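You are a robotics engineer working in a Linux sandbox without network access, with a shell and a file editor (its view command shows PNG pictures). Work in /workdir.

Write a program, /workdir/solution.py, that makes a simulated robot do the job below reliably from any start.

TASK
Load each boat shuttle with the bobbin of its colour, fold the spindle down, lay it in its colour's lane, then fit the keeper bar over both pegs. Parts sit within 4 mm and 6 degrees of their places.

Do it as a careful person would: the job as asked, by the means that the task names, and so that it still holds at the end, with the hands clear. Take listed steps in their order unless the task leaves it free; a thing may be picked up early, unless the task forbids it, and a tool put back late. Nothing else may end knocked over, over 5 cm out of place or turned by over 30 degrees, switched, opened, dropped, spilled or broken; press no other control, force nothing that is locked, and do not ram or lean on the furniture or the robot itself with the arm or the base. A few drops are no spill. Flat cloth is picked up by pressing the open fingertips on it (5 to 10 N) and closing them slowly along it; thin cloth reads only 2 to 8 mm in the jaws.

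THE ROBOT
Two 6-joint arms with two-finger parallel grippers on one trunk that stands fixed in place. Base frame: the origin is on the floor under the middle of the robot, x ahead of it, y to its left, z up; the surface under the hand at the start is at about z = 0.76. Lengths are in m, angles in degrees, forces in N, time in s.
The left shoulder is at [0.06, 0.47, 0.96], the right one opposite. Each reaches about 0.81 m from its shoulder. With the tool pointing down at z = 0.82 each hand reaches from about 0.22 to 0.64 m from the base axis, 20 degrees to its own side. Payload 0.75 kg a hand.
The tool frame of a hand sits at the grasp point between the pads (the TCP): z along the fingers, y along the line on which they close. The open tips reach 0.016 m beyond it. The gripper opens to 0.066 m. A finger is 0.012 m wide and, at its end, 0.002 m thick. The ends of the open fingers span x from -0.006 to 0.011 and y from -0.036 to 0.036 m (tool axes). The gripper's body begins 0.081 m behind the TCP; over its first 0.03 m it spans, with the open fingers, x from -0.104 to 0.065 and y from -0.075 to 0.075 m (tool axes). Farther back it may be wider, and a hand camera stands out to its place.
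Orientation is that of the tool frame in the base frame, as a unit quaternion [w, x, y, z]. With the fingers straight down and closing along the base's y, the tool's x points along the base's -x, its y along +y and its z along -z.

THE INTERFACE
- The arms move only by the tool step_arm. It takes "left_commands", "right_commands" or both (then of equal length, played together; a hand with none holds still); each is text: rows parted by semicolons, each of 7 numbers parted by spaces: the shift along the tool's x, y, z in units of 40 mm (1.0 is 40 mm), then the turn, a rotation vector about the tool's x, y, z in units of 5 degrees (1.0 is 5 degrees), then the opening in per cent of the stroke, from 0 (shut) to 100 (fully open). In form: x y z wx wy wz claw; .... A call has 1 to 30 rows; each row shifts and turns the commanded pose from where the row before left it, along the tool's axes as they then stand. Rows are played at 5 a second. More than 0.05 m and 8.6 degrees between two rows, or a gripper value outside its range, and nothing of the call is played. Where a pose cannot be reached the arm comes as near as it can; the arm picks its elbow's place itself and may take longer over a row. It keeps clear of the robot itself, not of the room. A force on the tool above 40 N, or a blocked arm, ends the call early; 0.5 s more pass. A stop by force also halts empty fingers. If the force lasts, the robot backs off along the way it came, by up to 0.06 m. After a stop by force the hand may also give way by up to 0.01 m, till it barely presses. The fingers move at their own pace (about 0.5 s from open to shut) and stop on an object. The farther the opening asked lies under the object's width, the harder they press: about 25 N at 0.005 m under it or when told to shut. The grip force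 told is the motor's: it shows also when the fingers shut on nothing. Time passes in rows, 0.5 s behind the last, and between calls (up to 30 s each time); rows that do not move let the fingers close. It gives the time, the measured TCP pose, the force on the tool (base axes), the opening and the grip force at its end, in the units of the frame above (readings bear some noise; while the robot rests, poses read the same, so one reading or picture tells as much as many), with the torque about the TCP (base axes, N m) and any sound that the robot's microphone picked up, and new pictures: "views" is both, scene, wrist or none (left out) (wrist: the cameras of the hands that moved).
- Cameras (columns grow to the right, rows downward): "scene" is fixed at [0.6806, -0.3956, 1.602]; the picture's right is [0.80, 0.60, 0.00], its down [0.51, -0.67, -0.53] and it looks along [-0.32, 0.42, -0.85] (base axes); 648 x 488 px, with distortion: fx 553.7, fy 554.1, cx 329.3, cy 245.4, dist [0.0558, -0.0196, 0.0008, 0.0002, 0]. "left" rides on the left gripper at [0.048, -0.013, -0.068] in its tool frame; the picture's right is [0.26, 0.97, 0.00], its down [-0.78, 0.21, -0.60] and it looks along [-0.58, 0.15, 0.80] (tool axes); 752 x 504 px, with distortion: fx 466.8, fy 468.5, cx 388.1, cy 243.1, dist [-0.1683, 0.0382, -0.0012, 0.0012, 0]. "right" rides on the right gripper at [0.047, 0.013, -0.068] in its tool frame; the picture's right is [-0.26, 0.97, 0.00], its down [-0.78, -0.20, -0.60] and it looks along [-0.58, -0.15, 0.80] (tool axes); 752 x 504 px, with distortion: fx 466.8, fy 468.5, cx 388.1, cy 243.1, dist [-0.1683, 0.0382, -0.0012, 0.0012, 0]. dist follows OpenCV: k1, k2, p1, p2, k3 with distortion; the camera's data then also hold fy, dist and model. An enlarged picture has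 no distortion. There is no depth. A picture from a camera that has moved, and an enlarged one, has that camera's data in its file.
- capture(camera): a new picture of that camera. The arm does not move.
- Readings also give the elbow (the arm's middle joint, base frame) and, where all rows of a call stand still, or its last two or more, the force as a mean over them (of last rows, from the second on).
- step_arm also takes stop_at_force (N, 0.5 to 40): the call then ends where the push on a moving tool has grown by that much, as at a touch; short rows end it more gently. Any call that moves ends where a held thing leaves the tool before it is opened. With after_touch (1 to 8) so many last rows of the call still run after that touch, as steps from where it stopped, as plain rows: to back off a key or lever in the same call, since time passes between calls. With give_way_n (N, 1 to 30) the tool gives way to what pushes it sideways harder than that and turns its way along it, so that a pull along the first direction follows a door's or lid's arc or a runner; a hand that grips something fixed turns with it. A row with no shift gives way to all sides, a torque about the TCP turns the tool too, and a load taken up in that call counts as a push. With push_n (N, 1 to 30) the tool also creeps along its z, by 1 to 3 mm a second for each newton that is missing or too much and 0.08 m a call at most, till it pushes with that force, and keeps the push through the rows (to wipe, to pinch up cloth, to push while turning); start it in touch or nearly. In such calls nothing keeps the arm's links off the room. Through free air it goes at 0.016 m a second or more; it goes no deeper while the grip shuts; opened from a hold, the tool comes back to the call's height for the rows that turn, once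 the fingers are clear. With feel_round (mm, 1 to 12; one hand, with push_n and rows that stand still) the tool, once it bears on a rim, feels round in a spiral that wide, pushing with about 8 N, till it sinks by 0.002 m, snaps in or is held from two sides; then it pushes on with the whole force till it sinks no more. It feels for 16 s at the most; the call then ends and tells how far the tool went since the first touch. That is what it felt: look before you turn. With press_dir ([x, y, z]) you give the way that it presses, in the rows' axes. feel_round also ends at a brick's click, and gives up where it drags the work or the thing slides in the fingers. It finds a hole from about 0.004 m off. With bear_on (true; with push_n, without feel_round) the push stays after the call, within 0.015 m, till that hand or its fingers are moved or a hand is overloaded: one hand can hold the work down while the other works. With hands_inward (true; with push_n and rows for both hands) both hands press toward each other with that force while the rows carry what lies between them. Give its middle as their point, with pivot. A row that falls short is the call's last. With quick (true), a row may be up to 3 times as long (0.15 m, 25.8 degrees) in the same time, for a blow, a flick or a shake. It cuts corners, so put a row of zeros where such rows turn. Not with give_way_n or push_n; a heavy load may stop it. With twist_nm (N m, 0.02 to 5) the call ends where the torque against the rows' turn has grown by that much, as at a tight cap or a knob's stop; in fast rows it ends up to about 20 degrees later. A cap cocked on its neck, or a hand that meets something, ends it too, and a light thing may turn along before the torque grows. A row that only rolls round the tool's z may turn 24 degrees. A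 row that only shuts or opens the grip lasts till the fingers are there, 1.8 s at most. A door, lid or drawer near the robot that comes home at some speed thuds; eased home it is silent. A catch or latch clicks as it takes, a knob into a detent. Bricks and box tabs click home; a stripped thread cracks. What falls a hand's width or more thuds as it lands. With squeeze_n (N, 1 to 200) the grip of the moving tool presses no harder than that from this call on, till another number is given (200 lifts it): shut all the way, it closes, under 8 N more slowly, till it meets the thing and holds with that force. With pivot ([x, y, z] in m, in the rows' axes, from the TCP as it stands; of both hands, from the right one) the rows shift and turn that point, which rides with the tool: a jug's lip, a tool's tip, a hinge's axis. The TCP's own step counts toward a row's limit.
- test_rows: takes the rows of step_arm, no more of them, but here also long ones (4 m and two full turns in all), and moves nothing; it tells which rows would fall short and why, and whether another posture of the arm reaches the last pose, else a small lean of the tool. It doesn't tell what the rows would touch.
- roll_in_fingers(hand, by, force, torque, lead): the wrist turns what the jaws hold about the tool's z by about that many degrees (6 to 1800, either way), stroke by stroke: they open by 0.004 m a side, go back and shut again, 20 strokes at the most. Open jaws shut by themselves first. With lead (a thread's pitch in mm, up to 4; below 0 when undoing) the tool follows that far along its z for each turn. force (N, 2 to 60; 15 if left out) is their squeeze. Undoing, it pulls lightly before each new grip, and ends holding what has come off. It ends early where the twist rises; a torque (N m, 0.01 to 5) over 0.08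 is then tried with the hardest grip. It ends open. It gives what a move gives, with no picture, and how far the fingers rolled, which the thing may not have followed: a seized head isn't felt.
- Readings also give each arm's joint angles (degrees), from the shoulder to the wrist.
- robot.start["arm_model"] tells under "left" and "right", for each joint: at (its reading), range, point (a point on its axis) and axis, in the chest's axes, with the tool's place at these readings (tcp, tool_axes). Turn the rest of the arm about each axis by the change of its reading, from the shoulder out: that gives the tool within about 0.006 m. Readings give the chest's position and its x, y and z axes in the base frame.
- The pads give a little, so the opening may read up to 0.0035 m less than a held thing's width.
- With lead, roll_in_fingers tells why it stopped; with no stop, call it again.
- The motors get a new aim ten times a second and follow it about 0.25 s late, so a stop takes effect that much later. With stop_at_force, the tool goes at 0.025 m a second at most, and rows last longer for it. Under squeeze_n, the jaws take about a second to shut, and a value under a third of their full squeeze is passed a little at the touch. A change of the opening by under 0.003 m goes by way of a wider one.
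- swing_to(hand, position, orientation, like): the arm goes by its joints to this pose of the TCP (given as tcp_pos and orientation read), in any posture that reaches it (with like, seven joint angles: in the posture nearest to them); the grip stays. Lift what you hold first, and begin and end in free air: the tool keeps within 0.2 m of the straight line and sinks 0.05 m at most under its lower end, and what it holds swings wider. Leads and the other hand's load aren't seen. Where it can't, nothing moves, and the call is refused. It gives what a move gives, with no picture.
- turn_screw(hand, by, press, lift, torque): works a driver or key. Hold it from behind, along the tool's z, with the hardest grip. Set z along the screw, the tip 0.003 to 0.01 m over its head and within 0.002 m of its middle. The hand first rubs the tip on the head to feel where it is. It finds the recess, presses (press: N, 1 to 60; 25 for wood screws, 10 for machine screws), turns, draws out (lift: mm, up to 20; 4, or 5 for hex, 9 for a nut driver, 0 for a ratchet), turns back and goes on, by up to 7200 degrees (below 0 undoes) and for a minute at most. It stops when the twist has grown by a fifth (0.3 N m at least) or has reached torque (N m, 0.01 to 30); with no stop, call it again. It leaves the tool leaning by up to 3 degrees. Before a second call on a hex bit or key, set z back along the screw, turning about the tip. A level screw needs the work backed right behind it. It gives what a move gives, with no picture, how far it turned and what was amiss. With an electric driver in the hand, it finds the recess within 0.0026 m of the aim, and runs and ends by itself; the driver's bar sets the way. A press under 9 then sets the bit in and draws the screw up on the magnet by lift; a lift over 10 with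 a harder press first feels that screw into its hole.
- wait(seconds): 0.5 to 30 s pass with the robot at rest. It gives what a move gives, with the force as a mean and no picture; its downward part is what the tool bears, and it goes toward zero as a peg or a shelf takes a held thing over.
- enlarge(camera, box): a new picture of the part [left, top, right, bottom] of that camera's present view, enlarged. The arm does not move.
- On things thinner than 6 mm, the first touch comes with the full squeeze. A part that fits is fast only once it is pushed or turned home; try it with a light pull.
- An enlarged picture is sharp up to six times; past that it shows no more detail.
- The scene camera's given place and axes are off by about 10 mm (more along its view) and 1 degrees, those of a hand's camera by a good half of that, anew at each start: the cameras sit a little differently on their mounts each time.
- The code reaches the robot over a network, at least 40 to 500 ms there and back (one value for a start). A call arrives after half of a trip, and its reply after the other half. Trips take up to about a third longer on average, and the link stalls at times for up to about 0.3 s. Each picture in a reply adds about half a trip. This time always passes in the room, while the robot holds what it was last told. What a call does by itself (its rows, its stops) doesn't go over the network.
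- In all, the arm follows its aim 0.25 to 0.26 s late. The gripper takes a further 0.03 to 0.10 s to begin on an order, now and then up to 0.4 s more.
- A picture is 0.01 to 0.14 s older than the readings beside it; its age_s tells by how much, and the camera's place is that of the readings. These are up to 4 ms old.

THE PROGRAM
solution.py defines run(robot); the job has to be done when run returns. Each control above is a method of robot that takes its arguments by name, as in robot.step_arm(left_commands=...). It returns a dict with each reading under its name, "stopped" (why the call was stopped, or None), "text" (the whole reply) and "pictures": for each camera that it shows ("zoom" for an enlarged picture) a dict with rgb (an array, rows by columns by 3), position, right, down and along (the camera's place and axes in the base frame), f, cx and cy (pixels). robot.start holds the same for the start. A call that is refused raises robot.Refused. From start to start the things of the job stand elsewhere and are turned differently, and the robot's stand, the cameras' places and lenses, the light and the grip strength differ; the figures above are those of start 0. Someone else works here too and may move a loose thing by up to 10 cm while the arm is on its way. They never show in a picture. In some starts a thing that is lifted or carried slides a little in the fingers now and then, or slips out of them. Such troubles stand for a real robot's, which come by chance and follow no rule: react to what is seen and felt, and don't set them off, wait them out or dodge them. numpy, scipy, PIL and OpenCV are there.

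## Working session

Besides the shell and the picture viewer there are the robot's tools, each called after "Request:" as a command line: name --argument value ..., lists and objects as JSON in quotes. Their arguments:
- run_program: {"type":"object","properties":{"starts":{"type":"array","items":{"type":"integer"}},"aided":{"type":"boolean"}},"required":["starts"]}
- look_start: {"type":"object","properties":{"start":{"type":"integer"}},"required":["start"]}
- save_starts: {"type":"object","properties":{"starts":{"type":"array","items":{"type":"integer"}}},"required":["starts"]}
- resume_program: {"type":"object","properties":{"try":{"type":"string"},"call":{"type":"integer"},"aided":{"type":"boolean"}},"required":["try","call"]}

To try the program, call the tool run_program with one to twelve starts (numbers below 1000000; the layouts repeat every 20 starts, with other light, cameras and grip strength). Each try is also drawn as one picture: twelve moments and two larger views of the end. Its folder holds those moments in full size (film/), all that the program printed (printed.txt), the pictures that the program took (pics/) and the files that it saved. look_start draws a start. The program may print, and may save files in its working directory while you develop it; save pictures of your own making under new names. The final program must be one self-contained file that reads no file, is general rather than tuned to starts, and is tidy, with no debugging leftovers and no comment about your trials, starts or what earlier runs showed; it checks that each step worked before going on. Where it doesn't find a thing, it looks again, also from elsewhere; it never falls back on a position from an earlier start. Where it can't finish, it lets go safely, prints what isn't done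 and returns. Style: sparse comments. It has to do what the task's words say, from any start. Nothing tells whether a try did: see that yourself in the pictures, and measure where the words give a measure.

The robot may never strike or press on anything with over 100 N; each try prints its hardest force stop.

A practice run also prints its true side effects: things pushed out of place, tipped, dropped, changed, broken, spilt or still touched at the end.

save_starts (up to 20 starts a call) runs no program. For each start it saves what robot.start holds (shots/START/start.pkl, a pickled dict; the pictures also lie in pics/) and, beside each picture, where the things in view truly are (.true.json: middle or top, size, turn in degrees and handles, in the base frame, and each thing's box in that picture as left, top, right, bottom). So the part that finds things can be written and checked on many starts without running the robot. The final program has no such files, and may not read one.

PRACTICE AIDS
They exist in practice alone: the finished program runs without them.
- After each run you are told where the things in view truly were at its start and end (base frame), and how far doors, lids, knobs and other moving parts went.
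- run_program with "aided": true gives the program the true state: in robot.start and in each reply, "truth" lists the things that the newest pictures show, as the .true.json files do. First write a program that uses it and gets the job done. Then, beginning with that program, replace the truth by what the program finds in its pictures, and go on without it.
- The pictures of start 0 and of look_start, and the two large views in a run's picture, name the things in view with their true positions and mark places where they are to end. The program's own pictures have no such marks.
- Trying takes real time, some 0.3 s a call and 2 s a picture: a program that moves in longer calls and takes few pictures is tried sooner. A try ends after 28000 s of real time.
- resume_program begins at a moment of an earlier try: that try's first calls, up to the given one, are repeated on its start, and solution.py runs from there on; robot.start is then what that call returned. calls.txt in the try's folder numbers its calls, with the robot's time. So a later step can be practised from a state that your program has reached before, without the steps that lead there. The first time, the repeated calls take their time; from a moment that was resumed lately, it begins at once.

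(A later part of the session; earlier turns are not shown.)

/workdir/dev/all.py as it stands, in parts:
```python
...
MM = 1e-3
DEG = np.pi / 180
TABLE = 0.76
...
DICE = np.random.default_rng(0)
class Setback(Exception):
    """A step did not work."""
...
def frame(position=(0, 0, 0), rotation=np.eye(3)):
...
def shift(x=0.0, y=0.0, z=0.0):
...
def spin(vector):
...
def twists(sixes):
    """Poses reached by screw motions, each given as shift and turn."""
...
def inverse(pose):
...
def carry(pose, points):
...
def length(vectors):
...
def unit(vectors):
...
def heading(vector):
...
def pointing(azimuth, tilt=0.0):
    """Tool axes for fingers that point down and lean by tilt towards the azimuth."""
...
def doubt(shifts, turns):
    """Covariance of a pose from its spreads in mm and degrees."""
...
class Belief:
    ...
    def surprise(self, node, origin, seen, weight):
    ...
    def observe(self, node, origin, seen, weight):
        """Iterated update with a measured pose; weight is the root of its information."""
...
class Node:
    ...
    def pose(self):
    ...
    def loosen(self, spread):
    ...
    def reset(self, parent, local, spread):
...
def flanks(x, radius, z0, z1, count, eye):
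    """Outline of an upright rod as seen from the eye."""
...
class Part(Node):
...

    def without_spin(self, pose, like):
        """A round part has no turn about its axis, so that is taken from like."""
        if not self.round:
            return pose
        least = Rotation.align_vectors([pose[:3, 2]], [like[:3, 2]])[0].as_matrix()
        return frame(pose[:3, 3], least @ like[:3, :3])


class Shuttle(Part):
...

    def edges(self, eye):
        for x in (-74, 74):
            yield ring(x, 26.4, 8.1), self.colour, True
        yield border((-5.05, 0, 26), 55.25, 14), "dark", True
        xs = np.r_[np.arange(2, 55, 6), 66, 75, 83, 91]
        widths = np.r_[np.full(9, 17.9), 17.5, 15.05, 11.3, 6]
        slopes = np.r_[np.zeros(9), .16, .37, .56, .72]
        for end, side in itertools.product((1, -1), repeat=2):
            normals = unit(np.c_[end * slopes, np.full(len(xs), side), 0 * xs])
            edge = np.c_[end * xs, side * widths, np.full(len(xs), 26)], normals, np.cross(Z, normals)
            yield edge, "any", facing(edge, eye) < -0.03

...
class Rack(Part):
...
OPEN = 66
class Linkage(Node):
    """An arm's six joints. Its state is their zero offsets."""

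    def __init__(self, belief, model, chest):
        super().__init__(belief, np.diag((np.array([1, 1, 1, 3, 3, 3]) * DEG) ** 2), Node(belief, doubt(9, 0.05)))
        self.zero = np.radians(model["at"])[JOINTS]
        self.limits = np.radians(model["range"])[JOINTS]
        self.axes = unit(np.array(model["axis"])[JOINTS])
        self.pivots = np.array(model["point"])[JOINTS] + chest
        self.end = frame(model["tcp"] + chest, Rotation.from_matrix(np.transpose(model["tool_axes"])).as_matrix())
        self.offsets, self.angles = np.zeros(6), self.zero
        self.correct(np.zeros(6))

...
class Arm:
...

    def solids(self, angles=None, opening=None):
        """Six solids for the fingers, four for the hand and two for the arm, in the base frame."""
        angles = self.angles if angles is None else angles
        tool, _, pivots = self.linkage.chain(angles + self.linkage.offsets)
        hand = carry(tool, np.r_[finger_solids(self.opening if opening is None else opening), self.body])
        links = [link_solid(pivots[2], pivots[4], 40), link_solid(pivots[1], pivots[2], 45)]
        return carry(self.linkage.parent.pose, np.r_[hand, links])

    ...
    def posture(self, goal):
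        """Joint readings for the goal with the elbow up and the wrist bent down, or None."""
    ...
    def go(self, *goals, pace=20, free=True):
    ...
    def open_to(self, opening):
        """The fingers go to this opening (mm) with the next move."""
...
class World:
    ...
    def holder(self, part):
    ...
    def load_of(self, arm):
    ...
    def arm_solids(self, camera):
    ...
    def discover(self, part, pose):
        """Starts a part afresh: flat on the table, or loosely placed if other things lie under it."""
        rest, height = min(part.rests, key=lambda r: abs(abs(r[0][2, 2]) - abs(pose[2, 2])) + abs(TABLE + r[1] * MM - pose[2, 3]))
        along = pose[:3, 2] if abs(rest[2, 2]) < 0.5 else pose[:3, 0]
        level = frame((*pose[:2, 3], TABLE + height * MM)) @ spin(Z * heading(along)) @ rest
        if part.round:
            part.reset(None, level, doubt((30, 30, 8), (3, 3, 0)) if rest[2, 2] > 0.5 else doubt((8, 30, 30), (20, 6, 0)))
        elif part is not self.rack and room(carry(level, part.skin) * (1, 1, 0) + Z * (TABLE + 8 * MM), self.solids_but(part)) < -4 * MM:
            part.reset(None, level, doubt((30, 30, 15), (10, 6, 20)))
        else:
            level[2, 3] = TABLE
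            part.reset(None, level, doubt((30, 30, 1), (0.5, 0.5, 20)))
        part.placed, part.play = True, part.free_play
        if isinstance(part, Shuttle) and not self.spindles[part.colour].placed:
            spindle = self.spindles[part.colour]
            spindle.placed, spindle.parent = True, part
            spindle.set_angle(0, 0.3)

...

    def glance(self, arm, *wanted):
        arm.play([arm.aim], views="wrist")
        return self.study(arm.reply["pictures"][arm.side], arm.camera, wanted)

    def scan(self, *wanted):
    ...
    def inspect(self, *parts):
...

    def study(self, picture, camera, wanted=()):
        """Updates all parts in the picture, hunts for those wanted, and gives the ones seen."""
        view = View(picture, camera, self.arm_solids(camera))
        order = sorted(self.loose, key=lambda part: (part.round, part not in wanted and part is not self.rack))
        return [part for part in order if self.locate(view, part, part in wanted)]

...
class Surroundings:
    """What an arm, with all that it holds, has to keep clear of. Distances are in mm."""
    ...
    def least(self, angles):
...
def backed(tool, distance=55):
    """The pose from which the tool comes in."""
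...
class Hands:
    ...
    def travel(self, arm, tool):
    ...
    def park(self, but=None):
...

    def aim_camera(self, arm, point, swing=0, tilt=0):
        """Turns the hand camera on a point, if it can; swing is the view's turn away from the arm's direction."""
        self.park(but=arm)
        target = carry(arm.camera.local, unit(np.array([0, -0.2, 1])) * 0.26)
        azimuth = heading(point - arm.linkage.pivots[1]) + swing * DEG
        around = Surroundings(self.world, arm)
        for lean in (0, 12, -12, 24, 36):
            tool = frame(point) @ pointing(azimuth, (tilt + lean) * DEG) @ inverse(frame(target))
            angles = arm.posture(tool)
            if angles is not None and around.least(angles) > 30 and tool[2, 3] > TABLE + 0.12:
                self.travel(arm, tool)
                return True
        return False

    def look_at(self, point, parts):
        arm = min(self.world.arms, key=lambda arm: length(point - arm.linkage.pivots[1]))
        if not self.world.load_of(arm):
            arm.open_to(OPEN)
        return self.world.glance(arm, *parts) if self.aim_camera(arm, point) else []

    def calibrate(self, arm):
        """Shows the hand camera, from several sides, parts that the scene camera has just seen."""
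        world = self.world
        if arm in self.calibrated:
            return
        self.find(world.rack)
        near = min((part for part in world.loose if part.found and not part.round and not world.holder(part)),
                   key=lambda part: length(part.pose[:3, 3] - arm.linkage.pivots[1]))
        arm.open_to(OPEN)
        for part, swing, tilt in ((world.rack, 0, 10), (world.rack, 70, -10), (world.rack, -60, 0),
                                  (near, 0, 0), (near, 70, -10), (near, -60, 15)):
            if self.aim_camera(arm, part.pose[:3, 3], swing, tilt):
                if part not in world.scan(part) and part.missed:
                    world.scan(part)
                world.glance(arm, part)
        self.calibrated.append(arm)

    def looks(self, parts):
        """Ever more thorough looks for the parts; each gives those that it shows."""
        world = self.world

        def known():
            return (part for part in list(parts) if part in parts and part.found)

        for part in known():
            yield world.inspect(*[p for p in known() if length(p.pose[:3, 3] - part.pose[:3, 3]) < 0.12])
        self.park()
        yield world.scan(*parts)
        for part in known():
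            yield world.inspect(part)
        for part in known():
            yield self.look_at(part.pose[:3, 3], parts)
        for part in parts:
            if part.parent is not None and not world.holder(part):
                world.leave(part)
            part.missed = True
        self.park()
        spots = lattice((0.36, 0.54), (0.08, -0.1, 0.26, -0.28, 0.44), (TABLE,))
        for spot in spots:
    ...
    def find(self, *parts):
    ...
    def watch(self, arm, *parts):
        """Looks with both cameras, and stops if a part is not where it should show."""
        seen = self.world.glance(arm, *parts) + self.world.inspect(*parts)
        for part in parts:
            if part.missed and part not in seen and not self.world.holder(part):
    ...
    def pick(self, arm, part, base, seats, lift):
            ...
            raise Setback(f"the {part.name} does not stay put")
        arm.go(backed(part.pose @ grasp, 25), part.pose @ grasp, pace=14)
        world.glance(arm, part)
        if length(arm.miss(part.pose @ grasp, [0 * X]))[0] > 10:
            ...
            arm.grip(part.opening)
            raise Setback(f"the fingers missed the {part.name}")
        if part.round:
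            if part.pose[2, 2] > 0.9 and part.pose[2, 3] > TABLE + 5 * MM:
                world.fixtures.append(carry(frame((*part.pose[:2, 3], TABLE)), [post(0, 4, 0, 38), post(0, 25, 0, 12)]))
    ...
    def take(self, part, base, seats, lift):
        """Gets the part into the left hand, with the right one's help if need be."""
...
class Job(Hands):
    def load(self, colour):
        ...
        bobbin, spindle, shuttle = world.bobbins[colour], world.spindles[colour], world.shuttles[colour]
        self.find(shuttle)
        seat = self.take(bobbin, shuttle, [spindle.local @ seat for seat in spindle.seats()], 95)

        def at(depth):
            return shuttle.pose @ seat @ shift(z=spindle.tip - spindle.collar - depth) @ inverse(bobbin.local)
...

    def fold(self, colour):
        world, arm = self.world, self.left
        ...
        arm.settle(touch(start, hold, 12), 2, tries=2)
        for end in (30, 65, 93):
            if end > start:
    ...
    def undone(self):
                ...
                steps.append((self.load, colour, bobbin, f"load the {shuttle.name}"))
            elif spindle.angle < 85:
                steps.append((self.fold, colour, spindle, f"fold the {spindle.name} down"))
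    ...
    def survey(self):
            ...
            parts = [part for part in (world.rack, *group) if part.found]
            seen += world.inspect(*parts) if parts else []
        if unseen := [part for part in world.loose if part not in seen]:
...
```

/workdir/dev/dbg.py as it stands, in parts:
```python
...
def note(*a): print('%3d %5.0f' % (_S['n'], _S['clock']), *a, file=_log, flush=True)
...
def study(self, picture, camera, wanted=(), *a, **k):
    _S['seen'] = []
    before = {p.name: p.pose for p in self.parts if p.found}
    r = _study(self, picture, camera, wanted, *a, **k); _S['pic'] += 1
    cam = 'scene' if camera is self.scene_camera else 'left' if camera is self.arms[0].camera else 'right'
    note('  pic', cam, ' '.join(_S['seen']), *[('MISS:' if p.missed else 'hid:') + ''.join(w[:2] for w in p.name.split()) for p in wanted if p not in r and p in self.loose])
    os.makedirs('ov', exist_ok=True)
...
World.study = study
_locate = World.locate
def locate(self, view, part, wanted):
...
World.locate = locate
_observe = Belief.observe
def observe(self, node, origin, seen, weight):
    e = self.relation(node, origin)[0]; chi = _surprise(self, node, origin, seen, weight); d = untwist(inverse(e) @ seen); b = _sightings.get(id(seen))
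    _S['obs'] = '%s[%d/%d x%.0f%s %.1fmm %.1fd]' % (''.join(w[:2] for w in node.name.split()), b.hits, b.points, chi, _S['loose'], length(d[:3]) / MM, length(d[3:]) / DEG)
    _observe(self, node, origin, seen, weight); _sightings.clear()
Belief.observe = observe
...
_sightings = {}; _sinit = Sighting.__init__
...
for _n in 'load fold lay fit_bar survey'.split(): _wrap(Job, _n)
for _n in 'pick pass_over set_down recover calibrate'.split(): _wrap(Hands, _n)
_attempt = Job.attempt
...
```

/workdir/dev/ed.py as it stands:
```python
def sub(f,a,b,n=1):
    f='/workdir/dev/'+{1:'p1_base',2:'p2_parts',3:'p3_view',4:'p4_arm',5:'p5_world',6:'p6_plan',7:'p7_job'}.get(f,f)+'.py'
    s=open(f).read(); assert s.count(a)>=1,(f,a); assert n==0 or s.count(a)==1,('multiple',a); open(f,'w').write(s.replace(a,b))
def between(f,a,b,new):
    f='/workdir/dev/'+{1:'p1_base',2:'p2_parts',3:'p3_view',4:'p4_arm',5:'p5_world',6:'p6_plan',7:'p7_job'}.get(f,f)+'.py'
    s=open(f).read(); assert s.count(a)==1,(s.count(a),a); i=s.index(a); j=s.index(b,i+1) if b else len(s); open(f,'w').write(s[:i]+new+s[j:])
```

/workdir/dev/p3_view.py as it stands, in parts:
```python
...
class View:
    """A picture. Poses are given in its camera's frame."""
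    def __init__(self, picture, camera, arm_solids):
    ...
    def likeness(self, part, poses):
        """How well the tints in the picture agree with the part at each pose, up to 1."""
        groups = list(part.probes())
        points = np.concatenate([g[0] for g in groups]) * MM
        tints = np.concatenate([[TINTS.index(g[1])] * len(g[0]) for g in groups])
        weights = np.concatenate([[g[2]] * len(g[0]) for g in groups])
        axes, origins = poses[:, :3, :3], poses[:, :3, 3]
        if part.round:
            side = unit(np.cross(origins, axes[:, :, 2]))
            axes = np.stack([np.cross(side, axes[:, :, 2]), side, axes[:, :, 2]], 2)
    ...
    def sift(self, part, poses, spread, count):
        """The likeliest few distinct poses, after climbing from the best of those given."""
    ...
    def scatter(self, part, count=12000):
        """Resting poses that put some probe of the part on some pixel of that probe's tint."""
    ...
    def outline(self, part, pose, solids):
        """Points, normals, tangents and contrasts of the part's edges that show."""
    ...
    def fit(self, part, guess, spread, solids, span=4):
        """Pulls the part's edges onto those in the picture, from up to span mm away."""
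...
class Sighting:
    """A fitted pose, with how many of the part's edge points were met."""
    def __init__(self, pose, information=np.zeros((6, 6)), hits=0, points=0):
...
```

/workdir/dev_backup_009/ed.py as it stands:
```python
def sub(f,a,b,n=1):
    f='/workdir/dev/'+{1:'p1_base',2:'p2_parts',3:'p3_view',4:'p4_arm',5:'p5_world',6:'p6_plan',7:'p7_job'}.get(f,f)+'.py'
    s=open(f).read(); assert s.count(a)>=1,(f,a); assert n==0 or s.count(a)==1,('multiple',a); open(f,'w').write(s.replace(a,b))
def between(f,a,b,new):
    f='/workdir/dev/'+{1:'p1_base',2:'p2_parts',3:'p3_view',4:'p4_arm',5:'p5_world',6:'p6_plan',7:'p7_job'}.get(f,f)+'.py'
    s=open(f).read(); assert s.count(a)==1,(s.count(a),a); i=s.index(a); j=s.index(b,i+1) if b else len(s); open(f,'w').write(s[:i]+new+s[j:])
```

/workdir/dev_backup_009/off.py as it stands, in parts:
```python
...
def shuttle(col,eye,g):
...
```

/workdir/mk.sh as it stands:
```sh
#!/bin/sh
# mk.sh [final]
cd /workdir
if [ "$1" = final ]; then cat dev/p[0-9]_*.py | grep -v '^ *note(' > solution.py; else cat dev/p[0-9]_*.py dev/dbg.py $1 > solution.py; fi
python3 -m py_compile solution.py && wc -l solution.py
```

View /workdir/v/a.png

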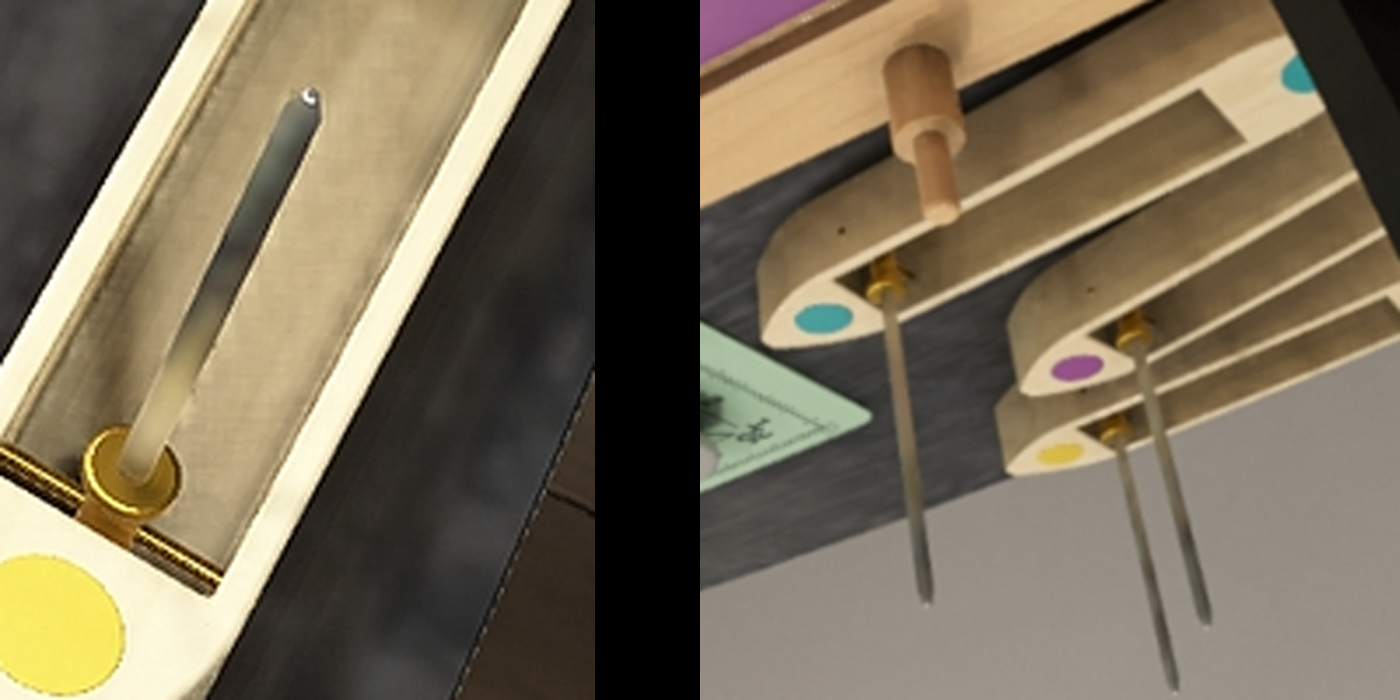

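```bash
cd /workdir/dev; python3 - <<'E'
from ed import *
# parts
sub(2,'''    def without_spin(self, pose, like):''','''    def lookalikes(self):
        """Moves that change the picture too little for the tints to tell."""
        return []

    def without_spin(self, pose, like):''')
sub(2,'''    def edges(self, eye):
        yield flanks(0, 1.95, 18, 90, 16, eye), "any", True
''','''    def lookalikes(self):
        return [spin(Y * (angle - self.angle) * DEG) for angle in np.arange(0, 91, 2.5)]

    def edges(self, eye):
        yield flanks(0, 1.95, 18, 92, 24, eye), "any", True

    def probes(self):
        return []
''')
sub(2,'''    def edges(self, eye):
        for x in Rack.pegs:''','''    def lookalikes(self):
        return [shift(x) for x in (-6, -3, 3, 6)]

    def edges(self, eye):
        for x in Rack.pegs:''')
sub(3,'''        groups = list(part.probes())
        points =''','''        groups = list(part.probes())
        if not groups:
            return np.ones(len(poses))
        points =''')
# arm
sub(4,'''    def solids(self, angles=None, opening=None):''','''    def distrust(self, boost):
        self.linkage.loosen(doubt(0.2 * DEG / MM, 0.6) * boost)
        self.linkage.parent.loosen(doubt(2, 0) * boost)
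        self.camera.loosen(doubt(1.5, 0.15) * boost)

    def solids(self, angles=None, opening=None):''')
sub(4,"self.linkage.loosen(doubt(0.2 * DEG / MM, 0.6) * boost)","self.linkage.loosen(self.linkage.play * boost / 25)")
sub(4,'''    """An arm's six joints. Its state is their zero offsets."""
''','''    """An arm's six joints. Its state is their zero offsets."""
    play = np.diag((np.array([1, 1, 1, 3, 3, 3]) * DEG) ** 2)
''')
sub(4,"super().__init__(belief, np.diag((np.array([1, 1, 1, 3, 3, 3]) * DEG) ** 2), Node","super().__init__(belief, self.play, Node")
# world
sub(5,'''    def glance(self, arm, *wanted):
        arm.play([arm.aim], views="wrist")
        return self.study(arm.reply["pictures"][arm.side], arm.camera, wanted)
''','''    def glance(self, arm, *wanted, witnessed=()):
        arm.play([arm.aim], views="wrist")
        return self.study(arm.reply["pictures"][arm.side], arm.camera, wanted, witnessed)
''')
between(5,"    def study(self, picture",None,'''    def study(self, picture, camera, wanted, witnessed=()):
        """Updates all parts in the picture, hunts for those wanted, and gives the sightings by part.
        Witnessed are the sightings that the scene camera has just had."""
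        view, seen = View(picture, camera, self.arm_solids(camera)), {}
        parts = [part for part in self.parts if part in self.loose or part in wanted]
        for part in sorted(parts, key=lambda part: part not in wanted and part is not self.rack):
            witness = witnessed[part] if part in witnessed and not self.holder(part) else None
            sighting = self.locate(view, part, part in wanted, witness is None)
            if sighting and self.accept(camera, part, sighting, part in wanted, witness):
                seen[part] = sighting
            if witness or part in seen:
                part.missed = False
        return seen

    def locate(self, view, part, wanted, may_be_gone):
        others = [carry(p.pose, p.solids) for p in self.parts if p.found and p is not part]
        solids = carry(inverse(view.camera.pose), np.concatenate(others + [self.arm_solids(view.camera)]))
        best = self.track(view, part, solids) if part.found else None
        if best is None and wanted and may_be_gone and part.parent is None and (part.missed or not part.found):
            best = self.hunt(view, part, solids)
        return best if best and best.hits >= (16 if wanted else 40) else None

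    def accept(self, camera, part, sighting, wanted, witness):
        """A surprise means that the part has moved or, if the scene camera denies that, that the arm is ill calibrated."""
        for boost in (1, 4, 16):
            if self.belief.surprise(part, camera, sighting.pose, sighting.weight) < 30:
                break
            if witness and sighting.share < 0.8 or not wanted and (sighting.hits < 60 or camera is not self.scene_camera):
                return False
            part.loosen(part.play * boost)
            if witness:
                self.belief.observe(part, self.scene_camera, witness.pose, witness.weight)
                next(arm for arm in self.arms if arm.camera is camera).distrust(boost)
        self.belief.observe(part, camera, sighting.pose, sighting.weight)
        return True

    def track(self, view, part, solids):
        """Looks near the expected place. A part that should show there and does not is marked as missed."""
        expected, spread = inverse(view.camera.pose) @ part.pose, self.belief.spread(part, view.camera)
        showing = len(view.outline(part, expected, solids)[0])
        if showing < 16:
            return None
        play, wide = spread + part.play / 2 + doubt(0.5, 0.2), 2 * spread + part.play
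        best = self.best_fit(view, part, [(expected, 4)], play, solids)
        if best is None or best.share < 0.9:
            draws = expected @ twists(DICE.multivariate_normal(np.zeros(6), wide, 3000))
            guesses = [(part.without_spin(pose, expected), span) for pose in view.sift(part, draws, wide / 12, 2)
                       for span in {4, max(4, np.sqrt(wide.diagonal()[:3].max()) * 1.2 / MM)}]
            other = self.best_fit(view, part, guesses + [(expected @ move, 4) for move in part.lookalikes()], play, solids)
            if best is None or other is not None and other.score > best.score + 4:
                best = other
        if best is None and showing > part.edge_count / 2:
            part.missed = True
        return best

    def hunt(self, view, part, solids):
        draws = view.scatter(part)
        guesses = view.sift(part, draws, doubt((4, 4, 2), 2), 5) if len(draws) else []
        span = 10 if part is self.rack else 4
        best = self.best_fit(view, part, [(guess @ flip, span) for guess in guesses for flip in part.flips], doubt(4, 2), solids, 0.35)
        if best is None or best.hits < 0.35 * part.edge_count:
            return None
        self.discover(part, view.camera.pose @ best.pose)
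        expected = inverse(view.camera.pose) @ part.pose
        return view.fit(part, part.without_spin(best.pose, expected), doubt(4, 2), solids)

    def best_fit(self, view, part, guesses, spread, solids, likeness=0.05):
        sightings = [view.fit(part, guess, spread, solids, span) for guess, span in guesses]
        sightings = [s for s in sightings if s.share > 0.6 and view.likeness(part, s.pose[None])[0] > likeness]
        return max(sightings, key=lambda sighting: sighting.score, default=None)
''')
sub(5,'''            part.reset(None, level, doubt((30, 30, 1), (0.5, 0.5, 20)))
        part.placed, part.play = True, part.free_play
''','''            part.reset(None, level, doubt((30, 30, 1), (0.5, 0.5, 20)))
            part.play = doubt((6, 6, 0.5), (0.4, 0.4, 4))
''')
sub(5,'''        if part.round:
            part.reset(None, level, doubt((30, 30, 8)''','''        part.placed, part.play = True, part.free_play
        if part.round:
            part.reset(None, level, doubt((30, 30, 8)''')
# hands
between(7,"    def aim_camera(self","    def look_at(self",'''    def aim_camera(self, arm, point, swing=0, tilt=0):
        """Turns the hand camera on a point, if it can; swing is the view's turn away from the arm's direction."""
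        self.park(but=arm)
        ray = np.array((0.35, -0.35, 1) if self.world.load_of(arm) else (0, -0.2, 1))
        target = carry(arm.camera.local, unit(ray) * 0.26)
        around = Surroundings(self.world, arm)
        for share, lean in itertools.product((1, 0.5), (0, 12, -12, 24, 36)):
            azimuth = heading(point - arm.linkage.pivots[1]) + share * swing * DEG
            tool = frame(point) @ pointing(azimuth, (tilt + lean) * DEG) @ inverse(frame(target))
            angles = arm.posture(tool)
            if angles is not None and around.least(angles) > 30 and tool[2, 3] > TABLE + 0.12:
                self.travel(arm, tool)
                return True
        return False

''')
sub(7,"if self.aim_camera(arm, point) else []","if self.aim_camera(arm, point) else {}")
between(7,"    def calibrate(self","    def looks(self",'''    def calibrate(self, arm):
        """Shows the hand camera, from several sides, parts that the scene camera has just seen."""
        world = self.world
        if arm in self.calibrated:
            return
        self.find(world.rack)
        near = min((part for part in world.loose if part.found and part is not world.bar and not world.holder(part)),
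                   key=lambda part: length(part.pose[:3, 3] - arm.linkage.pivots[1]))
        arm.open_to(OPEN)
        for part, swing, tilt in ((world.rack, 0, 10), (world.rack, 70, -10), (world.rack, -60, 0),
                                  (near, 0, 0), (near, 70, -10), (near, -60, 15)):
            if self.aim_camera(arm, part.pose[:3, 3], swing, tilt):
                world.glance(arm, part, witnessed=world.scan(part))
        self.calibrated.append(arm)

''')
sub(7,'''        seen = self.world.glance(arm, *parts) + self.world.inspect(*parts)
''','''        seen = self.world.inspect(*parts)
        seen |= self.world.glance(arm, *parts, witnessed=seen)
''')
sub(7,'''        arm.go(backed(part.pose @ grasp, 25), part.pose @ grasp, pace=14)
''','''        self.calibrated.remove(arm)
        arm.go(backed(part.pose @ grasp, 25), part.pose @ grasp, pace=14)
''')
sub(7,'''            raise Setback(f"the fingers missed the {part.name}")
''','''            raise Setback(f"the fingers missed the {part.name}")
        self.calibrated.append(arm)
''')
sub(7,'''        self.park()
        world.scan(*world.loose)''','''        self.park()
        world.scan(*world.loose)
        for spindle in world.spindles.values():
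            spindle.missed = True''')
sub('p8_steps',"seen += world.inspect(*parts) if parts else []","seen |= world.inspect(*parts) if parts else {}")
sub('p8_steps','''        self.find(shuttle)
        seat = self.take(bobbin''','''        self.find(shuttle)
        if spindle.missed:
            self.gauge(shuttle, spindle)
        seat = self.take(bobbin''')
sub('p8_steps','''    def fold(self, colour):''','''    def gauge(self, shuttle, spindle):
        """Looks from the side at a bare spindle that may have been knocked."""
        arm, middle = self.left, carry(shuttle.pose, np.array([-35, 0, 55]) * MM)
        across = heading(shuttle.pose[:3, 1]) - heading(middle - arm.linkage.pivots[1])
        for swing in (across / DEG % 180, across / DEG % 180 - 180):
            if self.aim_camera(arm, middle, swing, 25) and spindle in self.world.glance(arm, shuttle, spindle):
                note("gauged", spindle.angle)
                return

    def fold(self, colour):''')
sub('p8_steps',"for end in (30, 65, 93):","for end in (30, 65, 93 if start < 75 else 184 - start):")
sub('p8_steps',"elif spindle.angle < 85:","elif spindle.angle < 86.5:")
# debug wrapper
between('dbg',"_locate = World.locate","_observe = Belief",'''_accept = World.accept
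def accept(self, camera, part, sighting, wanted, witness):
    _S['obs'] = None; new = _S.get('loose') == 'NEW'; _S['loose'] = 'NEW' if new else ''; r = _accept(self, camera, part, sighting, wanted, witness)
    if r and (wanted or _S['loose']): _S['seen'].append(_S['obs'] + ('W' if witness and '!' in _S['loose'] else ''))
    elif not r: _S['seen'].append('rej:%s[%d/%d%s]' % (''.join(w[:2] for w in part.name.split()), sighting.hits, sighting.points, _S['loose']))
    _S['loose'] = ''
    return r
World.accept = accept
''')
sub('dbg',"b = _sightings.get(id(seen))","b = _sightings.get(id(seen)) or Sighting(seen)")
sub('dbg',"_observe(self, node, origin, seen, weight); _sightings.clear()","_observe(self, node, origin, seen, weight)")
sub('dbg',"    _S['seen'] = []\n","    _S['seen'] = []; _sightings.clear()\n")
sub('dbg',"if p not in r and p in self.loose]","if p not in r]")
sub('dbg',"'pick pass_over set_down recover calibrate'","'pick pass_over set_down recover'")
E
cd ..; ./mk.sh
```

```text
1775 solution.py
```

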